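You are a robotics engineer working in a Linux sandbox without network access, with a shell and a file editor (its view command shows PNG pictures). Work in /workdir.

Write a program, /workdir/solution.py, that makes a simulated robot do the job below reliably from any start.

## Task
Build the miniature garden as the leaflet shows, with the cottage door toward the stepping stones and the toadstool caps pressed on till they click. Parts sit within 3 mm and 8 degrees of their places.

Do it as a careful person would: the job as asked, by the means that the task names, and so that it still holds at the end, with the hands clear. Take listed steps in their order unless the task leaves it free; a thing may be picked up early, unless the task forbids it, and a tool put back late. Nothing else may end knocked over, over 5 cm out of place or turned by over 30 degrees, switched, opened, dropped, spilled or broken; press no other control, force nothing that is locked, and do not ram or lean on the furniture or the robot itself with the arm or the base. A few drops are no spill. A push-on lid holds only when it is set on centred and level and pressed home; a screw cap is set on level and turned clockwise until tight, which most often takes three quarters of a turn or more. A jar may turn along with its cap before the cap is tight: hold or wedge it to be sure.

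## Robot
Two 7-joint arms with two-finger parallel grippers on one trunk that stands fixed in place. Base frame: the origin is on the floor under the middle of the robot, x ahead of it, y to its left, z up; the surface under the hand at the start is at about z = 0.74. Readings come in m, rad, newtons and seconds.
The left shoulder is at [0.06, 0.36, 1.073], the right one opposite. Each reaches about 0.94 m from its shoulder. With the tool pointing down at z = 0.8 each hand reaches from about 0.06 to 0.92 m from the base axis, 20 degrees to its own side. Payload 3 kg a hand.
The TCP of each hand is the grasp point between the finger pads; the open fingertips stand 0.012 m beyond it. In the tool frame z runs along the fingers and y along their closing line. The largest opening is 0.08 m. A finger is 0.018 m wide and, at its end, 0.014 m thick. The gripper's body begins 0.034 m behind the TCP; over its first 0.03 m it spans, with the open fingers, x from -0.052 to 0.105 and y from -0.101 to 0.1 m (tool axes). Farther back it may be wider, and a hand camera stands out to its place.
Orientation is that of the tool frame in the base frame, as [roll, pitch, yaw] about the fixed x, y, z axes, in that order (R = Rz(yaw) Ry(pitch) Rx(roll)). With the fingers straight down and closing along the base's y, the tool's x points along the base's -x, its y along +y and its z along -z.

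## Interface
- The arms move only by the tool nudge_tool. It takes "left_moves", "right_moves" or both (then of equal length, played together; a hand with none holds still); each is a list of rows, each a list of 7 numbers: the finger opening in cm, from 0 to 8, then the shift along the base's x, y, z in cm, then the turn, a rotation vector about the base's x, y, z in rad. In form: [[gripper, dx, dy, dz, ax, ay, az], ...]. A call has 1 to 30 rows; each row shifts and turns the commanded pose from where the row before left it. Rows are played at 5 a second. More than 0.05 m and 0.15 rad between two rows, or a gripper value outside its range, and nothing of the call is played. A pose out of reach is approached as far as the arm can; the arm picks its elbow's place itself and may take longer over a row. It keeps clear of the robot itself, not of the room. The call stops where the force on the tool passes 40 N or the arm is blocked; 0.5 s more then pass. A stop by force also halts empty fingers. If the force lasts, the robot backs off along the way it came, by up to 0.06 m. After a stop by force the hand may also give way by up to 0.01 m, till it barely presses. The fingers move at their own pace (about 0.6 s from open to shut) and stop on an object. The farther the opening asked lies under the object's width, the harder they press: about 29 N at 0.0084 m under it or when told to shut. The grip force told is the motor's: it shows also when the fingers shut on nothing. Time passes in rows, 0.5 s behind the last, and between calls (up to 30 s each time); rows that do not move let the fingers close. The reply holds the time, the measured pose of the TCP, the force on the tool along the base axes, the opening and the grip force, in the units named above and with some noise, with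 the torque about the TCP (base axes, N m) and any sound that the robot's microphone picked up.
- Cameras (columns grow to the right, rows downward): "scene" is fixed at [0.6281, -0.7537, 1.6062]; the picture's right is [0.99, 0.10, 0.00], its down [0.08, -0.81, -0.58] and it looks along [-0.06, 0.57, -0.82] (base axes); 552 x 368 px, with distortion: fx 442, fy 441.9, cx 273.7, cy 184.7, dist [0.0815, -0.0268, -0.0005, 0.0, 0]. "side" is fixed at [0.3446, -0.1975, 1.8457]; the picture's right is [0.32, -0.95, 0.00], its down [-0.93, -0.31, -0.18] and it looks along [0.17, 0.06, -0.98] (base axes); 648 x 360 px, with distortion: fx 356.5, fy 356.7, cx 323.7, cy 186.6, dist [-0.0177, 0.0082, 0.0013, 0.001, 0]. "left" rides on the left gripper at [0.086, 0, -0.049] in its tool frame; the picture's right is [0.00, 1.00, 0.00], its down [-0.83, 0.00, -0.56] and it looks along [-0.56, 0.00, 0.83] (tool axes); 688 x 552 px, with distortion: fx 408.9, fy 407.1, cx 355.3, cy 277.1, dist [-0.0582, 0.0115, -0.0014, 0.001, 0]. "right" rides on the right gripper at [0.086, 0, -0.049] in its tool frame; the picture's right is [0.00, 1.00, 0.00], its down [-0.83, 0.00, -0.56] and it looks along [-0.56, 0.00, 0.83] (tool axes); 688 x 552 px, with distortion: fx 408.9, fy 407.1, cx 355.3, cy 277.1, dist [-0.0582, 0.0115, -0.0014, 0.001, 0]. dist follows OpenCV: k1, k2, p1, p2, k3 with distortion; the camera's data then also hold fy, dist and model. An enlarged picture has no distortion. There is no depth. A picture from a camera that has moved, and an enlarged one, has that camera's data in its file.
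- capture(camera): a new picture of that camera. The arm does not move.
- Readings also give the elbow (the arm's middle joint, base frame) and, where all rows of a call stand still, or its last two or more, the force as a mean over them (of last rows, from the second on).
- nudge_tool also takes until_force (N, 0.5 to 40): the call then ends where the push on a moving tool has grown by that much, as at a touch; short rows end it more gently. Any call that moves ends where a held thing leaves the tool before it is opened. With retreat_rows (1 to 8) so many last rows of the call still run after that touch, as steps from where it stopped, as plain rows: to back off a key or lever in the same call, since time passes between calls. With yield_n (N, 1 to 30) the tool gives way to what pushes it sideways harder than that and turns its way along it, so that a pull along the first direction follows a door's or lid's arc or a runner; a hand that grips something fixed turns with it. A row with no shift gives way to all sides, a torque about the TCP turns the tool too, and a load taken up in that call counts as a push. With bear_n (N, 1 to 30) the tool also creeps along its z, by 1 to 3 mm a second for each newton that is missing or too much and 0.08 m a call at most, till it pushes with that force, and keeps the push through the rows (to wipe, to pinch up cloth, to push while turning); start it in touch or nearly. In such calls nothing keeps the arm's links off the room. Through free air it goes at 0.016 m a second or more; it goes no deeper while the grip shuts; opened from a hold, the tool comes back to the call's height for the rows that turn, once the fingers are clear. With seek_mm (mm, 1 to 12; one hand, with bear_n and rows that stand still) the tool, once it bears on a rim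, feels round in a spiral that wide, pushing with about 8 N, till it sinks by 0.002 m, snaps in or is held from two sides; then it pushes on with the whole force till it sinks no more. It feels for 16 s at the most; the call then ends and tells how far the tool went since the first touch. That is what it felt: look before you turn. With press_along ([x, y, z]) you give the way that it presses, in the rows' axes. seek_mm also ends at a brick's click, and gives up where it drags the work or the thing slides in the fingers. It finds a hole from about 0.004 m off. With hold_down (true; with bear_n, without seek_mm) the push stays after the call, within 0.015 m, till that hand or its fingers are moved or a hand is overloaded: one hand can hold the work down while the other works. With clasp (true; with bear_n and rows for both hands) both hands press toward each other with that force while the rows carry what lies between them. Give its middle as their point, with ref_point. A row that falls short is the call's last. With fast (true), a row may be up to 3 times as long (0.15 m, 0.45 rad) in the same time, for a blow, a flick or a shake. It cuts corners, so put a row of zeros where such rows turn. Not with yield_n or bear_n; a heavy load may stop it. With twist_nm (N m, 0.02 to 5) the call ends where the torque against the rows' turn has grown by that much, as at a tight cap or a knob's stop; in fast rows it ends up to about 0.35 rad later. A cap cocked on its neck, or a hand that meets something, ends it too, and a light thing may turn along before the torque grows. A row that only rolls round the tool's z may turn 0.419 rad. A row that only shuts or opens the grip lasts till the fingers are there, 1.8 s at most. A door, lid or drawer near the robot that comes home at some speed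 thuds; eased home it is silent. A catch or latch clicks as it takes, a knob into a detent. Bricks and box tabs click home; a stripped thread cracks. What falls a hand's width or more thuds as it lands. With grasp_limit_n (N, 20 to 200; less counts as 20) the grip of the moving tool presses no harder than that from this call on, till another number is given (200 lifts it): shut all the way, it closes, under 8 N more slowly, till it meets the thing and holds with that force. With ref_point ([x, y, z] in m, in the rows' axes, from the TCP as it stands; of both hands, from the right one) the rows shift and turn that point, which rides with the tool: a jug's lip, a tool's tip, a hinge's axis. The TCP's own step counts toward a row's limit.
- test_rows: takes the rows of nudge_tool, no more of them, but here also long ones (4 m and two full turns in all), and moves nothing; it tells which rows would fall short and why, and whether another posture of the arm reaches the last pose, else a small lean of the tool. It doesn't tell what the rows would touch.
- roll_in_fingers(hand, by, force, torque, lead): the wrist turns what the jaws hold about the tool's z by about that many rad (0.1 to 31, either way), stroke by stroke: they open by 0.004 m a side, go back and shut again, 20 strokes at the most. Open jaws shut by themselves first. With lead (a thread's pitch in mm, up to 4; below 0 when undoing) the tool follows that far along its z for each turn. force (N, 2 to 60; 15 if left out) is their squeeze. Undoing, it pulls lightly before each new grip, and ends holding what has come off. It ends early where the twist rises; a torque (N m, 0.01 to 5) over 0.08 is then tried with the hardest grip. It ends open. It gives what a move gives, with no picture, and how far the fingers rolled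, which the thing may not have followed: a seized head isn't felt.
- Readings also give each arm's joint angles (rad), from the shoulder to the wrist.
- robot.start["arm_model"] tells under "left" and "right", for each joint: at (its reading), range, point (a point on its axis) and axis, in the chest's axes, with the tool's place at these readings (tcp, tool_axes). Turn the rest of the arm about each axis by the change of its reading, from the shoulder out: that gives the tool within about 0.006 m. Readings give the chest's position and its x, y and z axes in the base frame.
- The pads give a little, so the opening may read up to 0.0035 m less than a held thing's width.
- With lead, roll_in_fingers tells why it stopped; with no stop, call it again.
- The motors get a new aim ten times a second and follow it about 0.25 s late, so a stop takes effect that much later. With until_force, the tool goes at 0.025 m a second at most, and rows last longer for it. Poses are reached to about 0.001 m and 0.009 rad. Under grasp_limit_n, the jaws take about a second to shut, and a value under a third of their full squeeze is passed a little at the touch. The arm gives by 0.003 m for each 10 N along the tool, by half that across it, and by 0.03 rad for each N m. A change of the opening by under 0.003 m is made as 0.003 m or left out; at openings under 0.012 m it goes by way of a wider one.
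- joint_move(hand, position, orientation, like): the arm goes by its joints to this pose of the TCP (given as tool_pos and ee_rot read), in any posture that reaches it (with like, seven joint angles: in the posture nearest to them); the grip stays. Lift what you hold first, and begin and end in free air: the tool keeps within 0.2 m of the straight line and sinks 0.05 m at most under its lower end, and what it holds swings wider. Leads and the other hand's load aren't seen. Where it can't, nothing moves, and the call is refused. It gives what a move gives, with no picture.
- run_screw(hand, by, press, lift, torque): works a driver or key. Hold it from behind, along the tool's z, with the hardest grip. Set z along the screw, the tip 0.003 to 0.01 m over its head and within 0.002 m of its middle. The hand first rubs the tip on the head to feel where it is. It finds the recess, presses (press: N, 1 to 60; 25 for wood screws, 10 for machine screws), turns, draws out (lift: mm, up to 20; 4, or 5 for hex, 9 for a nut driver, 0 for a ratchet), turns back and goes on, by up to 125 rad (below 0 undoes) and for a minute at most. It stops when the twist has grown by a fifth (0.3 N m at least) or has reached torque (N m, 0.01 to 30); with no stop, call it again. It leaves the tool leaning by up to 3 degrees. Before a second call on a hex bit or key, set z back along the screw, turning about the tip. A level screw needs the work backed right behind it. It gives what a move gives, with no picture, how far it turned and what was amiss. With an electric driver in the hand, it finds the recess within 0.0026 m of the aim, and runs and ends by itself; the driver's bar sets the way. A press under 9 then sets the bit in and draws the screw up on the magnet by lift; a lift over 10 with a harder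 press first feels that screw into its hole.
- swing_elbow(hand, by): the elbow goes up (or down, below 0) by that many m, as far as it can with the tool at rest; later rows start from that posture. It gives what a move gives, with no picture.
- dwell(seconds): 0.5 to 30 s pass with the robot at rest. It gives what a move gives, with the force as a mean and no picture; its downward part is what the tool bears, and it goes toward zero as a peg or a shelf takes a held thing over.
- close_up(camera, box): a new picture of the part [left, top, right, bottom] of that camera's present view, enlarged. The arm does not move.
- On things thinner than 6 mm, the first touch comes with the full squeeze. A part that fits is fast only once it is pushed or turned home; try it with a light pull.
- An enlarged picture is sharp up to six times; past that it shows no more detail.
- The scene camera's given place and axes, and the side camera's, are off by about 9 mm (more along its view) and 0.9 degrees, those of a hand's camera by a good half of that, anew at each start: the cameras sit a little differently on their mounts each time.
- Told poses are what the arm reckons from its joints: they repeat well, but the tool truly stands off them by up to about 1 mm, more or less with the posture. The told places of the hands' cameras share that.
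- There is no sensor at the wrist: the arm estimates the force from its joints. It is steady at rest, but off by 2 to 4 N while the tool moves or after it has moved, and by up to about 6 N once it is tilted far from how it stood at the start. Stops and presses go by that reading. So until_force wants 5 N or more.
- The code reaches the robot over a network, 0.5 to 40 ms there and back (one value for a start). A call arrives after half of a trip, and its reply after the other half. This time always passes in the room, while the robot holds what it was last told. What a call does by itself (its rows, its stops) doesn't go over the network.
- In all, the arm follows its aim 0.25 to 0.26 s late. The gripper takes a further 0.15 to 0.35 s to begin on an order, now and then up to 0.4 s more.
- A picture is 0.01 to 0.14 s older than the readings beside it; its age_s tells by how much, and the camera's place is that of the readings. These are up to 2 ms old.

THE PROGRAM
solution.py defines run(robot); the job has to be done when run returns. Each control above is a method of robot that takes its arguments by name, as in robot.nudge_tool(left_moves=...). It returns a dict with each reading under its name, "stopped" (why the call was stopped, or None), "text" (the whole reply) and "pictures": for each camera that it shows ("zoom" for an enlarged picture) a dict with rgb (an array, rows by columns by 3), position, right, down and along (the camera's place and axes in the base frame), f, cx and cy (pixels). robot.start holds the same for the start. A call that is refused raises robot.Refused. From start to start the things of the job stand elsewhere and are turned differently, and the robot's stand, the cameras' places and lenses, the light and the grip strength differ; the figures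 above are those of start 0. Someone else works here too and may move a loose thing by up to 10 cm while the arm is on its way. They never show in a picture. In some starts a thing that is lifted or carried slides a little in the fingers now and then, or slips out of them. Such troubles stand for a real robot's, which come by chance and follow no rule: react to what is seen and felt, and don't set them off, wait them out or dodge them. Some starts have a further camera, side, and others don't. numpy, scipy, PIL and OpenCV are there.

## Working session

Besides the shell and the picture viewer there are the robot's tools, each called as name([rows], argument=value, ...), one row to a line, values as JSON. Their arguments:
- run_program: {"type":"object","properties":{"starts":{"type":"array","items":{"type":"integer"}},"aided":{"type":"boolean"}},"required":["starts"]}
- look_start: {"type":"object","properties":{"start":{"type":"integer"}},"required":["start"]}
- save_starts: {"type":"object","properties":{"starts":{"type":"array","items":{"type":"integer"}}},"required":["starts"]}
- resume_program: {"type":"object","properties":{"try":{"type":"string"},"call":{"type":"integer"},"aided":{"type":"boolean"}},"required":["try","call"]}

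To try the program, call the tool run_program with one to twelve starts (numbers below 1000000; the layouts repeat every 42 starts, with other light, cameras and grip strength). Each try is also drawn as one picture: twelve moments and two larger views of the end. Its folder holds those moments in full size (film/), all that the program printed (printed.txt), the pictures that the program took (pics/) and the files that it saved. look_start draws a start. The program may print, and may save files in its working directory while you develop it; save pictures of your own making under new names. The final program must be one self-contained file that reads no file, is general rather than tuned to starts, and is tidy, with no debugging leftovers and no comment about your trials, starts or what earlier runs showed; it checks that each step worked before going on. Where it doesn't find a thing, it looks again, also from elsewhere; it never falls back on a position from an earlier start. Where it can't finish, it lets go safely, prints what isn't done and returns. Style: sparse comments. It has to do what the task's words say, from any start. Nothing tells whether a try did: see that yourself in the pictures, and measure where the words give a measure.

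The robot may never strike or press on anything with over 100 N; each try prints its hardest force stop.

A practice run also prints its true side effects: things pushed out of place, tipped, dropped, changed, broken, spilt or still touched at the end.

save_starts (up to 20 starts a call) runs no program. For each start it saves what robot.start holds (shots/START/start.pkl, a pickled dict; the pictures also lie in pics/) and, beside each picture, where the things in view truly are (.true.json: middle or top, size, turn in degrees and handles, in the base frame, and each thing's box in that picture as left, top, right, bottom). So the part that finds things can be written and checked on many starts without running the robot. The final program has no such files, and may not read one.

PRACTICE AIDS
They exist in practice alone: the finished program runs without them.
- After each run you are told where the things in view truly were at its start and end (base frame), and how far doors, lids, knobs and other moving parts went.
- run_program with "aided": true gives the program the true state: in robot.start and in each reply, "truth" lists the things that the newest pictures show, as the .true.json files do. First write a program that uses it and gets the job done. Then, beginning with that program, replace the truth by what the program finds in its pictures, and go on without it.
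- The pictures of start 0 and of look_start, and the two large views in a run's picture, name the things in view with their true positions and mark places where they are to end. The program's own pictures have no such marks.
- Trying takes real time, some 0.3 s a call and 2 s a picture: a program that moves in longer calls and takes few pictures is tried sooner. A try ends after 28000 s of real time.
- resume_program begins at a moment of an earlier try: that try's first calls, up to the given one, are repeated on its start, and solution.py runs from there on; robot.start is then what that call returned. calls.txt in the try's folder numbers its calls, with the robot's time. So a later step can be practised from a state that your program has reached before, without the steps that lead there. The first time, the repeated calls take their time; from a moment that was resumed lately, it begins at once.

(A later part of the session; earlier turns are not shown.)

```bash
cd /workdir; cp solution.py /tmp/final_027.py; cp -r src /tmp/src_027; cat runs/027_start41/printed.txt; ls runs/027_start41; awk 'NR>=230' runs/027_start41/calls.txt | cut -c1-160 | head -120
```

```text
Stopped: too many attempts have failed.
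Not done: footbridge, picket fence, picket fence, toadstool stem, toadstool stem, toadstool cap, toadstool cap
calls.txt
film
film.png
pics
printed.txt
solution.py
230 502.2 s capture
231 537.1 s nudge_tool
232 542.0 s nudge_tool
233 542.1 s close_up
234 544.7 s nudge_tool
235 544.8 s close_up
236 551.0 s nudge_tool
237 551.0 s close_up
238 553.2 s nudge_tool
239 555.3 s nudge_tool
240 557.2 s nudge_tool
241 560.7 s nudge_tool
242 560.7 s close_up
243 562.7 s nudge_tool
244 564.4 s nudge_tool
245 565.3 s nudge_tool
246 569.5 s nudge_tool
247 570.4 s nudge_tool
248 572.1 s nudge_tool
249 574.2 s nudge_tool
250 577.3 s nudge_tool
251 580.2 s nudge_tool
252 580.2 s capture
253 583.3 s nudge_tool
254 583.3 s capture
255 587.6 s nudge_tool
256 587.6 s capture
257 620.1 s nudge_tool
258 620.1 s close_up
259 622.7 s nudge_tool
260 622.7 s close_up
261 628.6 s nudge_tool
262 628.6 s close_up
263 630.8 s nudge_tool
264 632.9 s nudge_tool
265 635.0 s nudge_tool
266 638.5 s nudge_tool
267 638.5 s close_up
268 640.5 s nudge_tool
269 642.2 s nudge_tool
270 643.1 s nudge_tool
271 647.2 s nudge_tool
272 648.1 s nudge_tool
273 649.8 s nudge_tool
274 651.9 s nudge_tool
275 655.0 s nudge_tool
276 657.9 s nudge_tool
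277 657.9 s capture
278 661.0 s nudge_tool
279 661.0 s capture
280 665.3 s nudge_tool
281 665.3 s capture
282 697.8 s nudge_tool
283 697.9 s close_up
284 700.5 s nudge_tool
285 700.6 s close_up
286 707.2 s nudge_tool
287 707.2 s close_up
288 709.5 s nudge_tool
289 711.4 s nudge_tool
290 713.3 s nudge_tool
291 716.8 s nudge_tool
292 716.8 s close_up
293 720.2 s nudge_tool
294 721.9 s nudge_tool
295 722.8 s nudge_tool
296 726.8 s nudge_tool
297 727.7 s nudge_tool
298 729.6 s nudge_tool
299 731.7 s nudge_tool
300 734.8 s nudge_tool
301 737.6 s nudge_tool
302 737.6 s capture
303 740.8 s nudge_tool
304 740.8 s capture
305 745.1 s nudge_tool
306 745.1 s capture
307 777.6 s nudge_tool
308 777.7 s close_up
309 780.4 s nudge_tool
310 780.4 s close_up
311 786.9 s nudge_tool
312 786.9 s close_up
313 789.2 s nudge_tool
314 791.3 s nudge_tool
315 793.2 s nudge_tool
316 796.7 s nudge_tool
317 796.8 s close_up
318 800.1 s nudge_tool
319 801.8 s nudge_tool
320 802.7 s nudge_tool
321 806.8 s nudge_tool
322 807.7 s nudge_tool
323 809.4 s nudge_tool
324 811.5 s nudge_tool
325 814.6 s nudge_tool
326 817.4 s nudge_tool
327 817.5 s capture
328 820.5 s nudge_tool
329 820.6 s capture
330 824.9 s nudge_tool
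331 824.9 s capture
332 857.4 s nudge_tool
333 857.5 s close_up
334 860.2 s nudge_tool
335 860.2 s close_up
336 866.7 s nudge_tool
337 866.8 s close_up
338 869.1 s nudge_tool
339 871.0 s nudge_tool
340 872.9 s nudge_tool
341 876.4 s nudge_tool
342 876.4 s close_up
343 879.9 s nudge_tool
344 881.6 s nudge_tool
345 882.5 s nudge_tool
346 886.4 s nudge_tool
347 887.3 s nudge_tool
348 889.0 s nudge_tool
349 891.1 s nudge_tool
```

View /workdir/runs/027_start41/film.png

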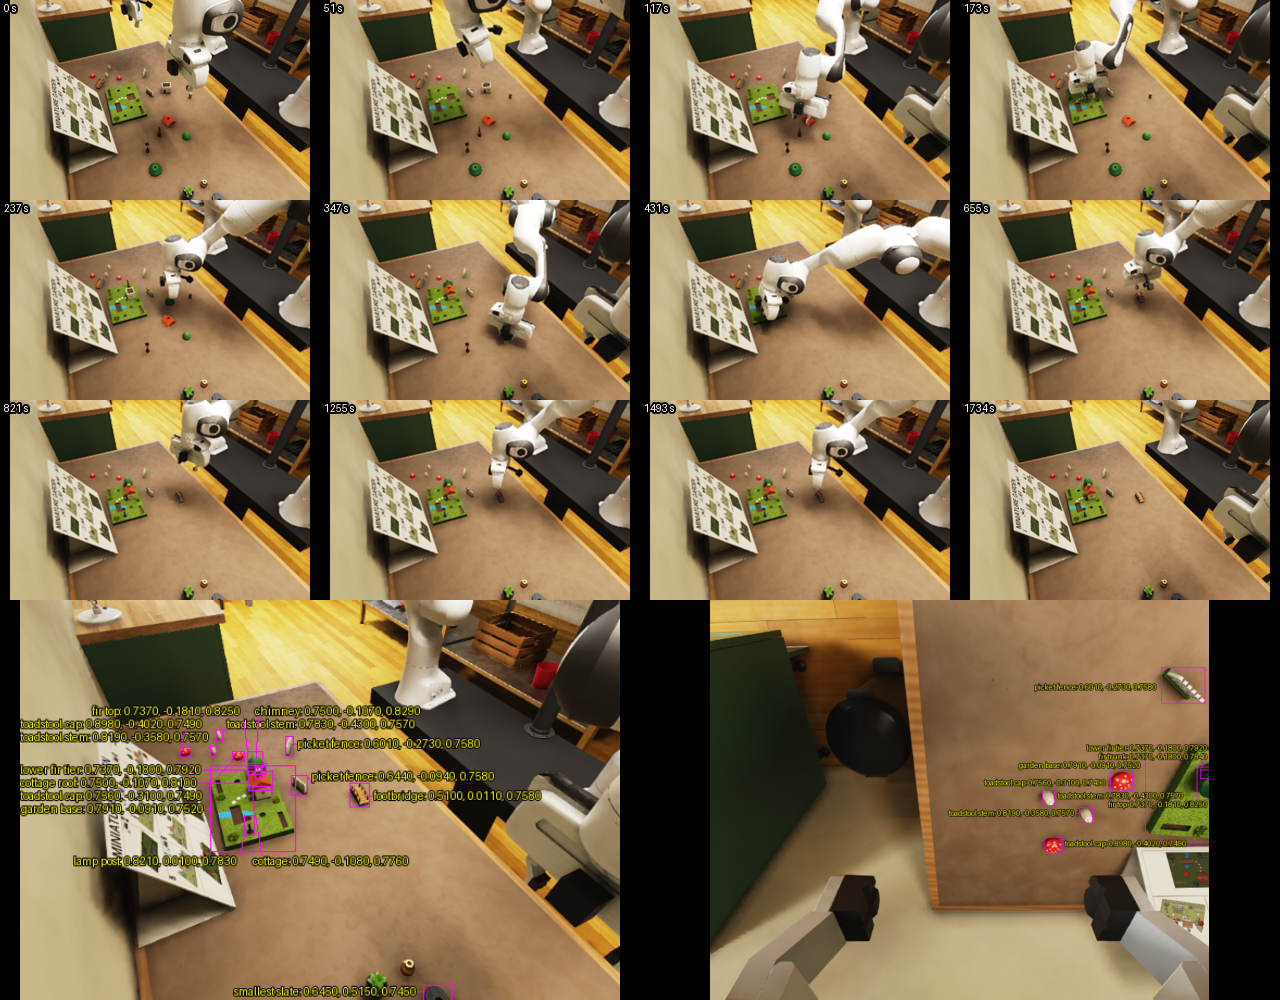

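```bash
cd /workdir; cat src/h_job.py
```

```text
# ---------------------------------------------------------------- the job

RISE = 42
# Tool places and pitches from which a hand surveys its half of the table.
OUTLOOKS = [((580, 450, 1100), 35), ((720, 430, 1080), 15), ((680, 100, 1100), 15), ((580, 130, 1100), 35)]


class Job:
    """measured: a part whose pose has just been taken from the place where the hand was to grasp it."""

    def __init__(self, robot):
        self.arms, self.world = [Arm(robot, "right"), Arm(robot, "left")], World()
        self.inspected, self.measured, self.searches, self.redone = False, None, 0, collections.Counter()

    def other(self, arm):
        return self.arms[arm is self.arms[0]]

    # Moving and looking

    def travel(self, arm, goal, grip=None, blind=0, alone=True):
        other = self.other(arm)
        if alone and not other.parked():
            self.travel(other, other.rest, None, blind, False)
        room = self.world.room(blind=blind, extra=[] if other.parked() else [other.cloud()])
        opening = max(grip or 0, arm.opening)
        poses = next(filter(None, (room.route(arm, goal, opening, margin) for margin in (18, 12, 6))), None)
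        if poses is None:
            raise Mishap(f"there is no free way for the {arm.side} arm")
        way = [arm.aim, *poses, goal]
        stopped = arm.play(way[1:], grip)
        if stopped:
            reached = distances(way, arm.tool).argmin()
            arm.trail = way[max(reached - 4, 0):reached]
            arm.chain.balked += way[reached + 1:reached + 2]
            raise Mishap(f"the {arm.side} arm was stopped: {stopped}", arm.tool[:3, 3])
        arm.settle()
        arm.raise_elbow()
        arm.trail = [arm.aim]

    def vantage(self, arm, target, distance, yaw, pitch, blind):
        """The tool pose nearest to the wished one from which the camera looks at the target, or None."""
        choices = sorted(itertools.product(range(-120, 121, 20), range(-45, 46, 15), (0, 40, 80, 140)),
                         key=lambda c: abs(c[0] - yaw) + 1.5 * abs(c[1] - pitch) + c[2])
        bearing, room, tools = arm.bearing(target), self.world.room(blind=blind), []
        for a, b, farther in choices:
            T = pose(rot=hand_rot(bearing + rad(a), rad(b)))
            tools.append(shifted(T, target - carry(T @ LENS, (0, -0.15 * distance, distance + farther))))
        for first in range(0, len(tools), 20):
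            free, gap, slack = room.judge(arm.chain, tools[first:first + 20], 80, arm.load())
            for k in np.nonzero((free > 20) & (gap > 20) & (slack > 0.05))[0]:
                if room.route(arm, tools[first + k], 80) is not None:
                    return tools[first + k]
        return None

    def circle(self, arm, target, wishes, blind=0):
        """Brings the camera before the target, once for each wish of distance, yaw from the arm's bearing and pitch."""
        for distance, yaw, pitch in wishes:
            tool = self.vantage(arm, target, distance, yaw, pitch, blind)
            if tool is not None:
                self.travel(arm, tool, None if arm.part else 80, blind)
                yield tool

    def watch(self, arm, target, wishes, blind=0):
        return (arm.look() for _ in self.circle(arm, target, wishes, blind))

    def nearer_arm(self, place):
        """The arm to look at a place with: the one that is at work, unless the place lies far to the other side."""
        return min(self.arms, key=lambda arm: abs(place[1] - 360 * arm.sign) + 300 * arm.parked())

    def overlook(self, arm, shift=(0, 0, 0), yaw=0):
        views = []
        for place, pitch in OUTLOOKS:
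            goal = pose(np.add(place, shift) * (1, arm.sign, 1), hand_rot(-arm.sign * rad(yaw), rad(pitch)))
            self.travel(arm, goal, None if arm.part else 80, 130)
            views.append(arm.look())
        return views

    # Finding things

    def calibrate(self, arm, views):
        """Learns how the arm's camera is mounted and where the base stands."""
        world = self.world
        rough = next((T for T in (find_base(view, world.table) for view in views[::-1]) if T is not None), world.base)
        if rough is None:
            return False
        for x, distance, yaw, pitch in ((0, 300, 50, 0), (70, 200, 0, -15), (-70, 200, 0, 30), (70, 200, -100, 30),
                                        (-70, 200, -100, 0)):
            views += self.watch(arm, carry(rough, (x, 0, LAWN)), [(distance, arm.sign * yaw, pitch)], 75)
        seen = {view: T for view in views for T in [spot_base(view, world.table, rough)] if T is not None}
        if len(seen) < 3:
            return False
        base, mount, _ = calibrate(list(seen), list(seen.values()), rough, arm.mount)
        for view in views:
            view.T = view.told @ mount
        fits = {view: fit([view], lawn_edges(), base, base[:3, 3], 130, (1.5, 1.5, 1.5, 0.002, 0.002, 0.006)) for view in views}
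        seen = {view: T for view, (T, share) in fits.items() if share > 0.5}
        if len(seen) < 5:
            return False
        base, mount, share = calibrate(list(seen), list(seen.values()), base, mount)
        note("calibrated", arm.side, len(seen), base[:3, 3], deg(yaw_of(base)), mount[:3, 3], turn_of(mount) * 1000, share)
        if share < 0.6:
            return False
        offset = np.r_[0, 0, world.table - base[2, 3]]
        if world.base is not None and norm(world.base[:3, 3] - base[:3, 3]) < 5:
            offset = world.base[:3, 3] - base[:3, 3]
        world.base, arm.mount, arm.offset = shifted(base, offset), mount, arm.offset + offset
        arm.rebias(offset)
        arm.tint = Survey(views[0], world.table).tint
        for view in views:
            view.told = shifted(view.told, offset)
            view.T, view.blockers = view.told @ mount, [(fingers_shape(80, 1.0), view.told @ inv(arm.lens))]
        return True

    def survey(self):
        world, views = self.world, []
        for arm in self.arms:
            for shift, yaw in (((0, 0, 0), 0), ((-40, -60, 20), 30), ((20, 40, 20), -30)):
                own = self.overlook(arm, shift, yaw)
                world.leaflets = find_leaflets([Survey(view, world.table) for view in views + own], world.table)
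                if world.leaflets and self.calibrate(arm, own):
                    break
            else:
                raise Mishap("the garden's base or its leaflet was not found")
            views += own[:len(OUTLOOKS) + 1]
        surveys = [Survey(view, world.table) for view in views]
        world.mat = find_mat(surveys, world.table)
        world.wall = Ground.XY[world.mat][:, 0].max() + 20
        world.leaflets = [fit(views, lambda eye: outline(BOARD, eye, 4), T, T[:3, 3], 210, (1.5, 1.5, 0.3, 1e-4, 1e-4, 0.006))[0]
                          for T in find_leaflets(surveys, world.table)]
        surveys = world.study(views)
        world.take_stock(surveys, self.wanted(), False)
        world.map_clutter(surveys)
        world.surveyed = True
        note("surveyed", world.wall, [(T[:3, 3], deg(yaw_of(T))) for T in world.leaflets], len(world.parts), [len(c) for c in world.clutter], world=world)

    def wanted(self):
        """The kinds of all parts that are not in a hand."""
        kinds = [STEPS[step][0] for step in self.world.due]
        for arm in self.arms:
            if arm.part is not None:
                kinds.remove(arm.part.kind)
        return kinds

    def look_round(self, place, least=1.0):
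        """Looks afresh at what stands and lies round a place."""
        world, arm = self.world, self.nearer_arm(place)
        views = list(self.watch(arm, np.r_[place[:2], world.table], ((300, 0, 15), (280, 60, 0), (280, -60, 0)), 70))
        self.follow_base(views)
        world.take_stock(world.study(views), self.wanted(), True, least)

    def follow_base(self, views):
        """Finds the base anew, in case it has been moved; returns whether the views show enough of it."""
        world = self.world
        T = next((T for T in (find_base(view, world.table) for view in views) if T is not None), None)
        return T is not None and world.refit_base(views, (2, 2, 0.2, 1e-4, 1e-4, 0.025), T[:3, 3], T)

    def search(self, kind):
        """Looks over the whole table, from other places each time, while parts are missing; longer for this kind."""
        world = self.world
        while len(world.parts) < len(self.wanted()):
            if self.searches >= (2 if world.loose(kind) else 6):
                return
            self.searches += 1
            shift, yaw = world.rng.uniform((-40, -40, 0), (20, 40, 20)), world.rng.uniform(10, 30) * (-1) ** self.searches
            views = [view for arm in self.arms for view in self.overlook(arm, shift, yaw)]
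            self.follow_base(views)
            world.take_stock(world.study(views), self.wanted(), True)
        self.searches = 0

    def find_door(self, cottage):
        """Settles which way the cottage faces, from views that show two of its walls."""
        world, place = self.world, cottage.middle()
        arm, views = self.nearer_arm(place), []
        askew = deg(wrap(yaw_of(cottage.T) + rad(45) - arm.bearing(place), rad(90)))
        for view in self.watch(arm, place, [(200, askew + a, -15) for a in (0, -90 * np.sign(askew), 90 * np.sign(askew))]):
            views.append(view)
            surveys = world.study(views)
            score, T = examine(surveys, COTTAGE, [np.eye(4)], cottage.T[:3, 3])
            for facing in (T, T @ pose(yaw=np.pi)) if score > 1.1 else ():
                shows = door_shows(surveys[-1], facing, world.hiding(cottage))
                if shows is not None:
                    cottage.T, cottage.sure = facing if shows else facing @ pose(yaw=np.pi), True
                    return

    # Planning

    def landing(self, arm, room, tool, opening, goals, rise):
        """The cheapest of the goals for a part that has the tool at this pose in its frame, with its cost."""
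        tools = np.array([goal @ tool for goal, _ in goals])
        cost = prices(room, arm.chain, tools, opening, rise) + [extra for _, extra in goals]
        cost += 0.1 * abs(arm.chain.split(tools)[2] - arm.chain.split(tools)[0])
        return cost.min(), goals[cost.argmin()][0]

    def seating(self, arm, room, step, tool, opening):
        """The cost and the pose with which a part held so can be put in its seat."""
        kind = STEPS[step][0]
        goals = [(self.world.seat(step) @ pose(yaw=yaw), 0) for yaw in kind.turns()]
        return self.landing(arm, room, tool, opening, goals, kind.entry + 10)

    def staging(self, arm, room, kind, tool, opening, attitude=np.eye(3)):
        """The cost and the pose with which a part held so can be left on the table, turned as in the garden if that can be."""
        rest, lean = resting(kind, tool, opening, attitude)
        yaw, extra = yaw_of(self.world.base), 4 * lean / kind.tipping
        if lean > 0.55 * kind.tipping:
            yaw, extra = self.world.rng.uniform(0, 7), extra + (20 if lean < 0.9 * kind.tipping else 40)
        goals = [(pose(place, yaw=yaw + a) @ rest, extra + k / 10 + kind.keyed * abs(wrap(a + yaw_of(rest), kind.period or 1)))
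                 for k, place in enumerate(self.world.clearings(kind, room)[:12:2]) for a in rad(np.arange(0, 360, 30))]
        return self.landing(arm, room, tool, opening, goals, 25) if goals else (np.inf, None)

    def righting(self, arm, room, kind, grasp, budget):
        """What it costs to bring a part held so into a pose from which it can be put in."""
        cost = self.staging(arm, room, kind, grasp.tool, grasp.release)[0]
        if min(cost, budget) < 12:
            return cost
        return min(cost, 10 + passing(room, arm.chain, self.other(arm).chain, kind, grasp.tool, grasp.release)[0])

    def choose(self, parts, onward):
        """The cheapest grasp of one of the parts, as arm, part and grasp, or None; onward prices what follows it."""
        best, least = None, np.inf
        for part in parts:
            room = self.world.room(part)
            grasps = grasps_of(room, part)
            for arm in self.arms if grasps else ():
                tools, later = np.array([part.T @ grasp.tool for grasp in grasps]), {}
                cost = prices(room, arm.chain, tools, [g.opening for g in grasps], RISE) + [g.cost for g in grasps]
                cost += 0.1 * abs(arm.chain.split(tools)[2] - arm.chain.split(tools)[0]) + 0.3 * arm.parked() + 2 * arm.misses
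                for k in np.argsort(cost):
                    grasp = grasps[k]
                    if cost[k] >= least:
                        break
                    if grasp.family not in later:
                        later[grasp.family] = onward(arm, room, grasp, least - cost[k])
                    total = cost[k] + later[grasp.family]
                    if total < least and room.route(arm, standoff(tools[k], RISE), grasp.opening) is not None:
                        best, least = (arm, part, grasp), total
        note("chosen", least, best and (best[0].side, best[1].T[:3, 3], best[2].family))
        return best

    def choose_pinch(self, part):
        """The cheapest pinch of the part that has a free way in, as arm, part and grasp, or None."""
        room, best, least = self.world.room(part), None, np.inf
        for arm in self.arms:
            for cost, grasp in pinches_of(room, arm.chain, part, self.world.rng)[:30]:
                tool = part.T @ grasp.tool
                for n, way in enumerate(ways_in(tool)):
                    total = cost + n / 10
                    total += way_price(room, arm.chain, part, grasp, way) if total < least else 0
                    if total < least and room.route(arm, shifted(tool, way[-1]), grasp.opening) is not None:
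                        best, least, grasp.way = (arm, part, grasp), total, way
        note("pinch", least, best and (best[0].side, best[2].width, best[2].opening, best[2].cost, np.array(best[2].way[1:]).ravel()))
        return best

    # Handling

    def fetch(self, step):
        """Takes up a part for the step; returns the arm that holds it."""
        world, kind = self.world, STEPS[step][0]
        measured, self.measured = self.measured, None
        self.search(kind)
        parts = world.loose(kind)
        if not parts:
            raise Impasse(f"no {kind.name} was found")
        parts = [p for p in parts if norm(p.middle() - world.seat(step)[:3, 3]) < 2 * kind.span + 30] or parts
        if not parts[0].sure and tilt_of(parts[0].T) < LEANING:
            self.find_door(parts[0])
        plan = self.choose([p for p in parts if p.sure],
                           lambda arm, room, grasp, _: self.seating(arm, room, step, grasp.tool, grasp.release)[0])
        if plan is None:
            for part in parts:
                if part is not measured:
                    self.look_closely(part)
            plan = self.choose(parts, lambda arm, room, grasp, budget: self.righting(arm, room, kind, grasp, budget))
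< truncated lines 275-304 >
...inf(tightness(*room.judge(arm.chain, [tool, shifted(tool, way[0])], grasp.opening))).any():
            self.measured = part
            raise Mishap(f"the {kind.name} needs another grasp")
        arm.enter(shifted(tool, way[0]), grasp.opening)
        arm.glide(tool, step=4, until_force=8)
        arm.set_grip(0)
        note("grip", arm.opening, grasp.width, arm.force, arm.tool[:3, 3] - tool[:3, 3])
        world.parts.remove(part)
        if arm.opening < 1.5 if grasp.way else abs(arm.opening + 1 - grasp.width) > 2.5:
            arm.set_grip(grasp.opening)
            raise Mishap(f"the {kind.name} was not gripped well", part.middle())
        arm.part, arm.grasp, arm.held, arm.attitude = part, grasp, inv(arm.tool) @ part.T, part.T[:3, :3]
        arm.held[1, 3] -= carry(arm.held, kind.weight if grasp.way else grasp.tool[:3, 3])[1]
        arm.glide(*arm.trail[::-1], step=6)
        arm.trail = arm.trail[:1]

    def deliver(self, arm, step):
        """Puts the held part in its place; if it cannot get there as it is held, in the other hand or on the table."""
        if arm.grasp.way:
            return self.set_down(arm, arm.attitude)
        if not arm.find_load() or arm.part.kind is not STEPS[step][0]:
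            return self.set_down(arm)
        room, hold = self.world.room(leeway=1), (inv(arm.held), arm.grasp.release)
        cost, goal = self.seating(arm, room, step, *hold)
        if arm.part.sure and np.isfinite(cost):
            return self.insert(arm, step, goal)
        if self.staging(arm, room, arm.part.kind, *hold)[0] > 12:
            cost, goal, grasp = passing(room, arm.chain, self.other(arm).chain, arm.part.kind, *hold)
            if np.isfinite(cost):
                return self.hand_over(arm, goal, grasp)
        return self.set_down(arm)

    def hand_over(self, giver, meeting, grasp):
        taker, part, planned = self.other(giver), giver.part, giver.held
        note("hand over", meeting[:3, 3], grasp.family, (meeting @ inv(planned))[:3, 2], (meeting @ grasp.tool)[:3, 2])
        self.travel(giver, meeting @ inv(planned))
        if giver.find_load() and norm(giver.held[:3, 3] - planned[:3, 3]) > 4:
            raise Mishap(f"the {part.kind.name} has shifted in the hand")
        tool = giver.tool @ giver.held @ grasp.tool
        self.travel(taker, tool @ pose(-UP * 70), grasp.opening, alone=False)
        taker.enter(tool)
        taker.set_grip(0)
        note("taken", taker.opening, grasp.width, taker.force, taker.joints, giver.joints)
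        if abs(taker.opening + 1 - grasp.width) > 2.5:
            taker.set_grip(grasp.opening)
            raise Mishap(f"the {part.kind.name} was not taken over")
        giver.set_grip(giver.grasp.release)
        taker.part, taker.grasp, taker.held, taker.trail = part, grasp, inv(grasp.tool), []
        giver.part, giver.trail = None, []
        giver.glide(giver.aim @ pose(-UP * 70), step=6)

    def lower(self, arm, goal, entry, beyond):
        """Lets the held part down on the goal till it bears; returns how far it stays above it."""
        tool = goal @ inv(arm.held)
        hover = shifted(tool, UP * (entry + 2.5))
        arm.trail = [*arm.trail[:1], shifted(tool, UP * (entry + 10))]
        arm.glide(arm.trail[-1], hover, step=8)
        note("hover1", (arm.tool @ arm.held)[:3, 3] - goal[:3, 3], arm.force)
        arm.aim = shifted(arm.aim, (arm.tool @ arm.held - goal)[:3, 3] * (0.6, 0.6, 0))
        arm.line(hover)
        note("hover", (arm.tool @ arm.held)[:3, 3] - goal[:3, 3], arm.force)
        arm.bear(shifted(tool, -UP * beyond), 10)
        note("down", (arm.tool @ arm.held)[:3, 3] - goal[:3, 3], arm.force, arm.heard)
        return (arm.tool @ arm.held)[2, 3] - goal[2, 3]

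    def let_go(self, arm):
        """Opens the fingers and dips them before they rise, since a light part may cling to a pad."""
        arm.line(arm.tool, grip=0)
        arm.set_grip(arm.grasp.release)
        arm.part, arm.trail = None, [standoff(arm.aim, RISE), shifted(arm.aim, UP * 25)]
        arm.glide(shifted(arm.aim, -UP * 1.7), shifted(arm.aim, UP * 8), step=2)
        arm.glide(*arm.trail[::-1], step=6)
        arm.trail = arm.trail[:1]

    def set_down(self, arm, attitude=np.eye(3)):
        """Leaves the held part on a free place of the table, and looks how it came to stand."""
        kind, room = arm.part.kind, self.world.room()
        cost, goal = self.staging(arm, room, kind, inv(arm.held), arm.grasp.release, attitude)
        if np.isinf(cost):
            raise Mishap(f"there is no place to set the {kind.name} down")
        note("stage", cost, goal[:3, 3], deg(tilt_of(goal)))
        self.travel(arm, standoff(goal @ inv(arm.held), 25))
        self.lower(arm, goal, 24, 3 + min(room.gap([goal @ inv(arm.held)], arm.opening)[0], 20))
        self.let_go(arm)
        self.look_round(carry(goal, kind.shape.middle))

    def sight(self, arm, step, planned):
        """The goal for the held part as it shows from the standoff, turned like the planned one."""
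        world, (kind, _, on) = self.world, STEPS[step]
        if on is None:
            seen = world.refit_base([arm.look()], (0.8, 0.8, 0.3, 1e-4, 1e-4, 0.004), planned[:3, 3])
        else:
            support = world.built(on)
            seen = world.refit(support, [arm.look(support.around(4))], support.kind.play(np.eye(4), 0.7)) > 0.6
        if not seen and not self.inspected:
            raise Mishap(f"the {kind.name}'s seat is not where it was", world.base[:3, 3])
        if not arm.find_load():
            raise Mishap(f"the {kind.name} is not seen in the hand")
        goal = world.seat(step)
        yaw = yaw_of(planned) - yaw_of(goal)
        return goal @ pose(yaw=yaw - wrap(yaw, kind.period) if kind.keyed else yaw)

    def feel_in(self, arm, step, goal):
        """Lowers the held part, also a little to each side, till it bears at its seat's height; returns that seat or None."""
        kind = arm.part.kind
        for aside in ((0, 0), (0, 0), (1.5, 0), (-1.5, 0), (0, 1.5), (0, -1.5)):
            goal = self.sight(arm, step, goal)
            tool = goal @ inv(arm.held)
            moved = norm(standoff(tool, kind.entry + 10)[:3, 3] - arm.aim[:3, 3]) > 25 or norm(turn_of(tool @ inv(arm.aim))) > 0.2
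            if moved or np.isinf(prices(self.world.room(leeway=1.5), arm.chain, [tool], arm.grasp.release, kind.entry + 10)[0]):
                raise Mishap(f"the {kind.name} has shifted in the hand")
            height = self.lower(arm, shifted(goal, (*aside, 0)), kind.entry, 5)
            if -3.2 < height < (3 if kind is CAP else 1.9):
                return goal
            arm.glide(*arm.trail[::-1], step=6)
            if height < 0:
                break
        return None

    def insert(self, arm, step, goal):
        part, kind = arm.part, arm.part.kind
        self.travel(arm, standoff(goal @ inv(arm.held), kind.entry + 10))
        seat = self.feel_in(arm, step, goal)
        if seat is None:
            arm.misses += 1
            self.set_down(arm)
            raise Mishap(f"the {kind.name} does not go in", goal[:3, 3])
        if kind is CAP:
            arm.press(seat @ inv(arm.held), 26)
        part.T, part.step = seat, step
        self.world.parts.append(part)
        self.let_go(arm)
        if kind is CAP and self.clicked():
            part = self.world.join(step)
        self.verify(part, [arm.look(part.around(6))])

    def clicked(self):
        """Whether a click has been heard since this was last asked."""
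        heard = self.arms[0].heard + self.arms[1].heard
        self.arms[0].heard = self.arms[1].heard = ""
        return "snap" in heard

    def press_home(self, cap):
        """Presses on a cap with the shut fingers till it clicks; if it does not, it is to be set on anew."""
        crown = carry(cap.T, UP * CAP.shape.high[2])
        arm, tools = self.nearer_arm(crown), [pose(crown + UP * 12, hand_rot(yaw)) for yaw in rad(np.arange(0, 360, 15))]
        cost = prices(self.world.room(cap), arm.chain, tools, 0, 10) + [0.1 * norm(turn_of(T @ inv(arm.aim))) for T in tools]
        if np.isfinite(cost.min()) and "snap" not in arm.heard:
            tool = tools[cost.argmin()]
            self.travel(arm, standoff(tool, 0), 0)
            arm.glide(shifted(tool, UP * 4))
            arm.bear(shifted(tool, -UP * 4), 10)
            arm.press(tool, 30)
            arm.glide(arm.trail[0], step=6)
        if not self.clicked():
            cap.step = None
            raise Mishap("the toadstool cap did not click", crown)
        self.world.join(cap.step)

    # Checking

    def close_views(self, parts, place, wishes):
        """For each of the built parts, enlarged views from several sides; also returns whether the base showed."""
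        world, arm = self.world, self.nearer_arm(place)
        sides = [[arm.look(), *(arm.look(part.around(10)) for part in parts)] for _ in self.circle(arm, place, wishes)]
        wide = [side[0] for side in sides]
        seen = self.follow_base(wide) or world.refit_base(wide, (1, 1, 0.3, 1e-4, 1e-4, 0.005), place)
        for side in sides:
            world.align(side, place)
        return [[side[k + 1] for side in sides] for k in range(len(parts))], seen

    def verify(self, part, views):
        """Counts a built part as loose again if these views and closer ones show it askew, or if it is not there."""
        world, put, spin = self.world, part.T, 1 if part.kind.period else 0.001
        if world.refit(part, views, (0.8, 0.8, 0.5, 0.015, 0.015, 0.03 * spin)) > 0.7 and world.in_place(part):
            return
        part.T = put
        (views,), _ = self.close_views([part], part.middle(), ((170, 50, 0), (170, -50, 0)))
        put, fits = part.T, []
        for lean in [(0, 0, 0), *ring(0.2, 0, 6), *ring(0.38, 0, 12)]:
            for spread in ((1.5, 1.5, 3, 0.02, 0.02, 0.03 * spin), (1, 1, 1, 0.07, 0.07, 0.15 * spin)):
                part.T = twisted(put, np.r_[0, 0, 0, lean], put[:3, 3] + UP * 4)
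                fits.append((world.refit(part, views, spread) - 0.05 * any(lean), part.T))
            if max(share for share, _ in fits) > 0.72:
                break
        share, part.T = max(fits, key=lambda result: result[0])
        if share <= 0.62:
            part.T = put
            self.look_for(part, world.hue_share(part, views, put) > 0.4)
        elif not world.in_place(part):
            print(f"The {part.kind.name} does not sit well.")
            self.redone[part.step] += 1
            if self.redone[part.step] <= 3:
                part.step = None

    def look_for(self, part, likely):
        """Looks round for a built part that did not show clearly; if it is likely there and turns up nowhere else, it stays."""
        world, loose = self.world, self.world.loose(part.kind)
        world.parts.remove(part)
        self.look_round(part.middle(), 1.25 if likely else 1.0)
        found = next((p for p in world.loose(part.kind) if p not in loose), None)
        if found is not None:
            world.parts.remove(found)
            part.T = found.T
        if found is not None or likely:
            world.parts.append(part)
        if part not in world.parts or not world.in_place(part):
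            print(f"The {part.kind.name} has left its place.")
            part.step, part.sure = None, part.kind is not COTTAGE

    def inspect(self):
        """Looks the garden over from three sides and checks each part that carries no other."""
        parts, middle = self.world.topmost(), carry(self.world.base, UP * 40)
        views, self.inspected = self.close_views(parts, middle, ((250, 0, 0), (250, 90, 0), (250, -90, 0)))
        for part, own in zip(parts, views):
            self.verify(part, own)

    # The whole job

    def withdraw(self):
        """Brings the hands into free air; returns the place where one has lost its part, or None."""
        lost = None
        for arm in self.arms:
            if arm.part is not None:
                arm.set_grip(0)
                if arm.opening < 1.5:
                    arm.part, lost = None, arm.tool[:3, 3]
            if arm.trail and norm(arm.aim[:3, 3] - arm.trail[0][:3, 3]) > 10:
                arm.line(*arm.trail[::-1], step=6)
            arm.trail = arm.trail[:1]
        return lost

    def recover(self, mishap):
        """Gets clear and looks afresh where something went wrong."""
        lost = self.withdraw()
        where = mishap.where if lost is None else lost
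        if where is not None and self.world.surveyed:
            self.look_round(where)
            if self.world.over_base(where, 0 if lost is None else 120):
                self.inspect()

    def assemble(self):
        """Works on the first open step until an inspection finds none."""
        world, attempts, mishap = self.world, collections.Counter(), None
        while max(attempts.values(), default=0) < 16:
            try:
                attempts[tuple(world.undone())] += 1
                if mishap is not None:
                    mishap, last = None, mishap
                    self.recover(last)
                if not world.surveyed:
                    self.survey()
                if not world.undone():
                    self.inspect()
                if not world.undone():
                    return
                step = world.undone()[0]
                note("STEP", step, STEPS[step][0].name)
                if world.built(step):
                    self.press_home(world.built(step))
                else:
                    self.deliver(next((arm for arm in self.arms if arm.part), None) or self.fetch(step), step)
                self.inspected = False
            except Mishap as error:
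                print(f"Trying again: {error}.")
                note("MISHAP", error)
                mishap = error
        raise Impasse("too many attempts have failed")

    def leave(self):
        """Sets down whatever is still held, and takes the hands away."""
        self.withdraw()
        for arm in self.arms:
            with contextlib.suppress(Mishap):
                if arm.part is not None:
                    self.set_down(arm)
            if arm.part is not None:
                arm.line(shifted(arm.aim, UP * (self.world.table - arm.aim[2, 3])), step=5, until_force=8)
                with contextlib.suppress(Mishap):
                    self.let_go(arm)
        for arm in self.arms:
            with contextlib.suppress(Mishap):
                self.travel(arm, arm.rest, None, 0 if self.world.parts else 130, False)

    def build(self):
        try:
            self.assemble()
        except Impasse as error:
            print(f"Stopped: {error}.")
        self.leave()
        world = self.world
        names = [STEPS[s][0].name for s in world.due if s in world.undone() or not world.in_place(world.built(s))]
        print("Not done: " + ", ".join(names) if names else "The garden is built.")


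def run(robot):
    Job(robot).build()
```

```bash
cd /workdir; cat src/e_plan.py
```

```text
# ---------------------------------------------------------------- clearance and grasps

LEANING = 0.55  # The tilt up to which a part still counts as standing.


class Room:
    """What the hand must keep off: a cloud of points, a level floor, the garden's base and the wall.

    leeway is added to all clearances, so that a plan under way is not given up over a small correction.
    """

    def __init__(self, floor, wall, base, clouds, leeway):
        self.floor, self.wall, self.base, self.leeway = floor, wall, base, leeway
        self.cloud = np.vstack([*clouds, carry(base, BASE_CLOUD)]).astype(np.float32)
        self.tree = cKDTree(self.cloud)

    def height(self, points):
        slab = (abs(carry(inv(self.base), points) - SLAB.middle) - SLAB.high + SLAB.middle).max(-1)
        return np.minimum(np.minimum(points[..., 2] - self.floor, slab), self.wall - points[..., 0])

    def gap(self, tools, opening):
        """For each tool pose the gap under the fingertips."""
        return self.height(fingertips(tools, opening)).min(1)

    def clearance(self, tool, opening, boxes):
        room = min(60, self.height(carry(tool, corners(boxes))).min())
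        near = self.tree.query_ball_point(carry(tool, (15, 0, -100)), 185)
        return min(room, hand_distance(carry(inv(tool), self.cloud[near]), opening, boxes)) if near else room

    def judge(self, chain, tools, opening, load=None):
        """Room round hand and arm, gap under the fingertips and slack of the joints, for each tool pose."""
        tools, opening = np.array(tools), np.broadcast_to(opening, len(tools))
        q, slack = chain.solve(tools)
        room, gap, ok = np.full(len(tools), -1.0), self.gap(tools, opening), slack > 0
        if ok.any():
            boxes = chain.body if load is None else np.vstack([chain.body, [load]])
            room[ok] = [self.clearance(tool, width, boxes) for tool, width in zip(tools[ok], opening[ok])]
            balls = chain.balls(q[ok])
            free = np.minimum(self.tree.query(balls, distance_upper_bound=120)[0], self.height(balls)).min(1) - 55
            room[ok] = np.minimum(room[ok], free) + self.leeway
        return room, gap, slack

    def route(self, arm, goal, opening, margin=18):
        """Poses that lead the arm to the goal through free air, with this margin away from their ends, or None."""
        start, chain, load = arm.aim, arm.chain, arm.load()
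        ends, gaps, slacks = self.judge(chain, [start, goal], opening, load)
        ends, hub = np.minimum(ends, gaps), np.array([480, 200 * arm.sign, 0])

        def raised(T, z):
            return shifted(T, UP * max(0, z - T[2, 3]))

        def drawn_in(T, z):
            out = (T[:3, 3] - chain.shoulder) * (1, 1, 0)
            return shifted(raised(T, z), -out * max(0, 1 - 520 / norm(out)))

        def at_hub(T, z):
            return pose(hub + UP * z, T[:3, :3])

        level = max(start[2, 3], goal[2, 3])
        for z, via in [(0, raised), (level, raised), *itertools.product((870, 930, 1000, 1070), (raised, at_hub, drawn_in))]:
            stops = [start, raised(start, z), via(start, z), via(goal, z), raised(goal, z), goal]
            legs = [chain.between(a, b, 15, 0.065) for a, b in zip(stops, stops[1:]) if norm(a - b) > 1e-6] or [[goal]]
            poses = np.array(sum(legs, []))
            away = norm(poses[:, None, :3, 3] - [start[:3, 3], goal[:3, 3]], axis=2)
            room, gap, slack = self.judge(chain, poses, opening, load)
            need = np.minimum((ends - 1.5 + 0.15 * away).min(1), margin)
            if ((np.minimum(room, gap) > need) & (slack > min(0, slacks[0] - 0.01)) | (away[:, 0] < 50) & (slacks[0] <= 0)).all():
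                return [T for leg in legs for T in leg[::-2][::-1] + leg[-1:]][:-1]
        return None


class Grasp:
    """The tool's pose in a part's frame; grasps of one family differ only by a symmetry of the part.

    A grasp without a family is a pinch: it may turn and push the part, and has a way in of its own, given as
    offsets from the tool's pose, from the inside out.
    """

    def __init__(self, tool, width, cost, family, opening=None):
        self.tool, self.width, self.cost, self.family, self.way = tool, width, cost, family, None
        self.opening = min(max(width + 10, 16), 80) if opening is None else opening
        self.release = max(width + 6, 14) if opening is None else 80


def sunk(pitch):
    """How far the fingertips reach below the middle of the pads."""
    return 8.4 * abs(np.cos(pitch)) + 8 * abs(np.sin(pitch))


def grasps_of(room, part):
    """The grasps with the pads flat on the part that keep the fingertips off what it stands or lies on."""
    found, lies = [], tilt_of(part.T) > LEANING
    for directions, width, height, lowest, shifts, penalty in part.kind.grips:
        level = [d for d in directions if abs(part.T[2, :2] @ (np.cos(rad(d)), np.sin(rad(d)))) < (0.15 if lies else 0.36)]
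        for direction, pitch, shift in itertools.product(level, range(-180, 180, 5 if lies else 10), shifts):
            R = hand_rot(rad(direction - 90), rad(pitch))
            slant = deg(np.arccos(np.clip(-part.T[2, :3] @ R[:, 2], -1, 1)))
            if slant < 65:
                pads = turn(UP * rad(direction - 90)) @ (shift, 0, max(height, lowest + sunk(rad(pitch))))
                cost = penalty + (slant / 25) ** 2 + slant / 30 + abs(shift) / 20 + 10 * abs(part.T[2, :3] @ R[:, 1])
                family = (width, height, pitch, shift, direction % round(deg(part.kind.period)) if part.kind.keyed else 0)
                grasp = Grasp(pose(pads - PAD_AHEAD * R[:, 2], R), width, cost, family)
                lift = max(0, 1.7 - room.gap([part.T @ grasp.tool], grasp.opening)[0])
                grasp.tool = shifted(grasp.tool, lift * part.T[2, :3])
                if lift < 9 and box_distance(carry(inv(grasp.tool), part.kind.cloud).T, BODY).min() > 4:
                    found.append(grasp)
    return found


def pinches_of(room, chain, part, rng):
    """Level grasps from any side, off the middle too, for a part that stands where no proper grasp fits.

    They are drawn by chance, then round after round near the best so far of each direction; gives costs and grasps.
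    """
    kind, points = part.kind, carry(part.T, part.kind.cloud)
    floor, top = points[:, 2].min(), points[:, 2].max()
    low, high = np.array([(-7, 7), (-0.8, 1.2), (-5, 5), (-2, 2), (-0.3, 1), *[pm(0.35)] * 3]).T
    draws, best = rng.uniform(low, high, (20000, 8)), {}
    for spread in (1, 1, 1, 0.7, 0.5, 0.3, 0.3):
        yaw, pitch, shift, aside, height = draws[:, :5].T
        lowest = floor + sunk(pitch) + 2
        pads = carry(part.T, kind.shape.middle + draws[:, 5:] * (kind.shape.high - kind.shape.low))
        pads += np.c_[np.cos(yaw), np.sin(yaw), 0 * yaw] * shift[:, None]
        pads[:, 2] = np.maximum(lowest, lowest + (top - 2 - lowest) * height)
        tools = np.array([pose(p, hand_rot(a, b)) @ pose(-PAD_AHEAD * UP) for p, a, b in zip(pads, yaw, pitch)])
        reached = np.nonzero(chain.solve(tools)[1] > 0)[0][:2500]
        grasps = [pinch_at(chain, part, tools[k], aside[k] - np.clip(aside[k], -1, 1)) for k in reached]
        merit, held = np.full((len(grasps), 2), np.inf), [n for n, grasp in enumerate(grasps) if grasp]
        if held:
            free, gap, slack = room.judge(chain, [part.T @ grasps[n].tool for n in held], [grasps[n].opening for n in held])
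            merit[held] = np.c_[3 * tightness(free, gap, slack) + [grasps[n].cost for n in held], -free]
        for k, grasp, (cost, stuck) in zip(reached, grasps, merit):
            direction = wrap(yaw[k]) // 0.1, pitch[k] // 0.1
            if (cost, stuck) <= best.get(direction, (np.inf, np.inf))[:2]:
                best[direction] = cost, stuck, draws[k], grasp
        if not best:
            break
        noise = spread * rng.normal(0, (0.06, 0.06, 2, 0.5, 0.2, 0.12, 0.12, 0.12), (4000, 8))
        draws = np.clip(rng.choice([draw for _, _, draw, _ in best.values()], 4000) + noise, low, high)
    return sorted(((cost, grasp) for cost, _, _, grasp in best.values() if np.isfinite(cost)), key=lambda found: found[0])


def pinch_at(chain, part, tool, aside):
    """The pinch near a tool pose, or None if the pads find no hold; aside: how far off centre it is, from -1 to 1."""
    kind, tool, sides, normals = part.kind, inv(part.T) @ tool, [], []
    for sign in (-1, 1):
        eye = carry(tool, (0, 1e4 * sign, 0))
        depth, _, normal = kind.shape.cast(eye, unit(carry(tool, PAD) - eye))
        sides.append(sign * (1e4 - depth.min()))
        normals.append(normal[depth.argmin()])
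    width = sides[1] - sides[0]
    if not (3 < width < 70 and normals[0] @ normals[1] < -0.75 and max(normals @ part.T[2, :3]) < 0.25):
        return None
    push = aside * (70 - width) / 2
    tool, opening = tool @ pose((0, np.mean(sides) + push, 0)), width + 10 + 2 * abs(push)
    if hand_distance(carry(inv(tool), kind.cloud), opening, chain.body) < 3:
        return None
    lever = norm(carry(inv(tool), kind.weight)[[0, 2]] - (0, PAD_AHEAD))
    steady = min(kind.tipping, 1 if tilt_of(part.T) < LEANING else 0.4)
    cost = abs(push) / 6 / steady ** 2 + 4 * np.arccos(min(normals[1] @ tool[:3, 1], 1)) + lever / 6
    return Grasp(tool, width, cost + 20 / np.isfinite(depth).sum(), None, opening)


def standoff(tool, rise):
    """Where the hand stops to look, short of a pose that it will come down on."""
    return shifted(tool, UP * rise - 30 * tool[:3, 2])


def tightness(free, gap, slack):
    return np.where((free > 2) & (gap > 1), np.maximum(0, 10 - free) / 4 + np.maximum(0, 0.25 - slack) * 2, np.inf)


def prices(room, chain, tools, openings, rise):
    """What it costs to come down on each tool pose, counting tight places; infinite where it cannot be done."""
    tools, cost = np.array(tools), np.zeros(len(tools))
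    openings = np.broadcast_to(openings, len(tools))
    for weight, at in ((2, tools), (1, [shifted(t, UP * rise / 2) for t in tools]), (1, [standoff(t, rise) for t in tools])):
        ok = np.nonzero(np.isfinite(cost))[0]
        if len(ok):
            cost[ok] += weight * tightness(*room.judge(chain, np.array(at)[ok], openings[ok]))
    return cost


def way_price(room, chain, part, grasp, way):
    """What it costs to come to a grasp along the way."""
    stops = [shifted(part.T @ grasp.tool, offset) for offset in [0, *way]]
    poses = [stops[0], *(T for a, b in zip(stops, stops[1:]) for T in chain.between(a, b, 10, 1))]
    if min(hand_distance(carry(inv(T) @ part.T, part.kind.cloud), grasp.opening, chain.body) for T in poses) < 2:
        return np.inf
    return 4 * tightness(*room.judge(chain, poses, grasp.opening)).max()


def ways_in(tool):
    back, side = -tool[:3, 2], tool[:3, 1]
    for last in (back * 45, UP * 35, back * 25, UP * 16):
        for first in (back, UP, side, -side, back / 3 + side, back / 3 - side):
            yield [last / 2, last, last + 100 * first]


def passing(room, giver, taker, kind, tool, opening):
    """How a part with a tool at this pose in its frame can go to the other hand: cost, pose in the air and new grasp."""
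    away = [tool @ pose(-UP * d) for d in (0, 10, 20)]
    hand, ways = hand_cloud(opening, giver.body + (-3, 3)), []
    hand = np.vstack([carry(tool, hand), *(carry(T, hand[hand[:, 2] > -20]) for T in away[1:])])

    def spare(grasp, width, depths=(0, 10, 20, 40)):
        return min(hand_distance(carry(inv(grasp.tool @ pose(-UP * d)), hand), width, taker.body) for d in depths)

    if min(hand_distance(carry(inv(T), kind.cloud), opening, giver.body) for T in away) > 1:
        for grasp in sorted(grasps_of(room, Part(kind, pose(UP * 2000))), key=lambda grasp: grasp.cost)[:400]:
            facing = -tool[:3, 2] @ grasp.tool[:3, 2]
            if facing < 0.8 and spare(grasp, grasp.width, (0,)) > 1 and (free := spare(grasp, grasp.opening)) > 2.5:
                ways.append((grasp.cost + max(0, 6 - free) + 6 * max(facing, 0), grasp))
            if len(ways) == 60:
                break
    leans = [Rotation.from_euler("yxz", a, degrees=True).as_matrix()
             for a in itertools.product((20, 40, 55), (-8, 0, 8), (-20, 0, 20))]
    for cost, grasp in sorted(ways, key=lambda way: way[0])[:30]:
        one, other = tool[:3, 2], grasp.tool[:3, 2]
        y, z = unit(other - one) * np.sign(giver.shoulder[1]), -unit(other + one)
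        poses = np.array([pose((x, 0, 940), R @ [np.cross(y, z), y, z]) for R in leans for x in (480, 560, 640)])
        tools = [(chain, poses @ T @ pose(-UP * d)) for chain, T in ((giver, tool), (taker, grasp.tool)) for d in (0, 70)]
        slack = np.min([np.minimum(chain.solve(T)[1], -2 * T[:, 2, 2]) for chain, T in tools], axis=0)
        if slack.max() > 0.2:
            wider = (width for width in np.minimum(grasp.opening + np.array([18, 12, 6]), 80) if spare(grasp, width) > 4)
            grasp.opening = next(wider, grasp.opening)
            return cost + 10 * max(0, 0.4 - slack.max()), poses[slack.argmax()], grasp
    return np.inf, None, None


def resting(kind, tool, opening, attitude):
    """The pose nearest to the attitude in which a hand can leave a part on the floor z = 0, and how far it leans."""
    for lean in rad(sorted(range(-120, 121, 4), key=abs)):
        T = pose(rot=attitude @ turn(tool[:3, 1] * lean))
        T[2, 3] = -carry(T, kind.shape.points)[:, 2].min()
        drop = max(0, 1.5 - fingertips([T @ tool], opening)[..., 2].min(), 5 - carry(T @ tool, corners(BODY))[:, 2].min())
        if drop < 3:
            return shifted(T, UP * drop), abs(lean)
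    return T, np.inf
```

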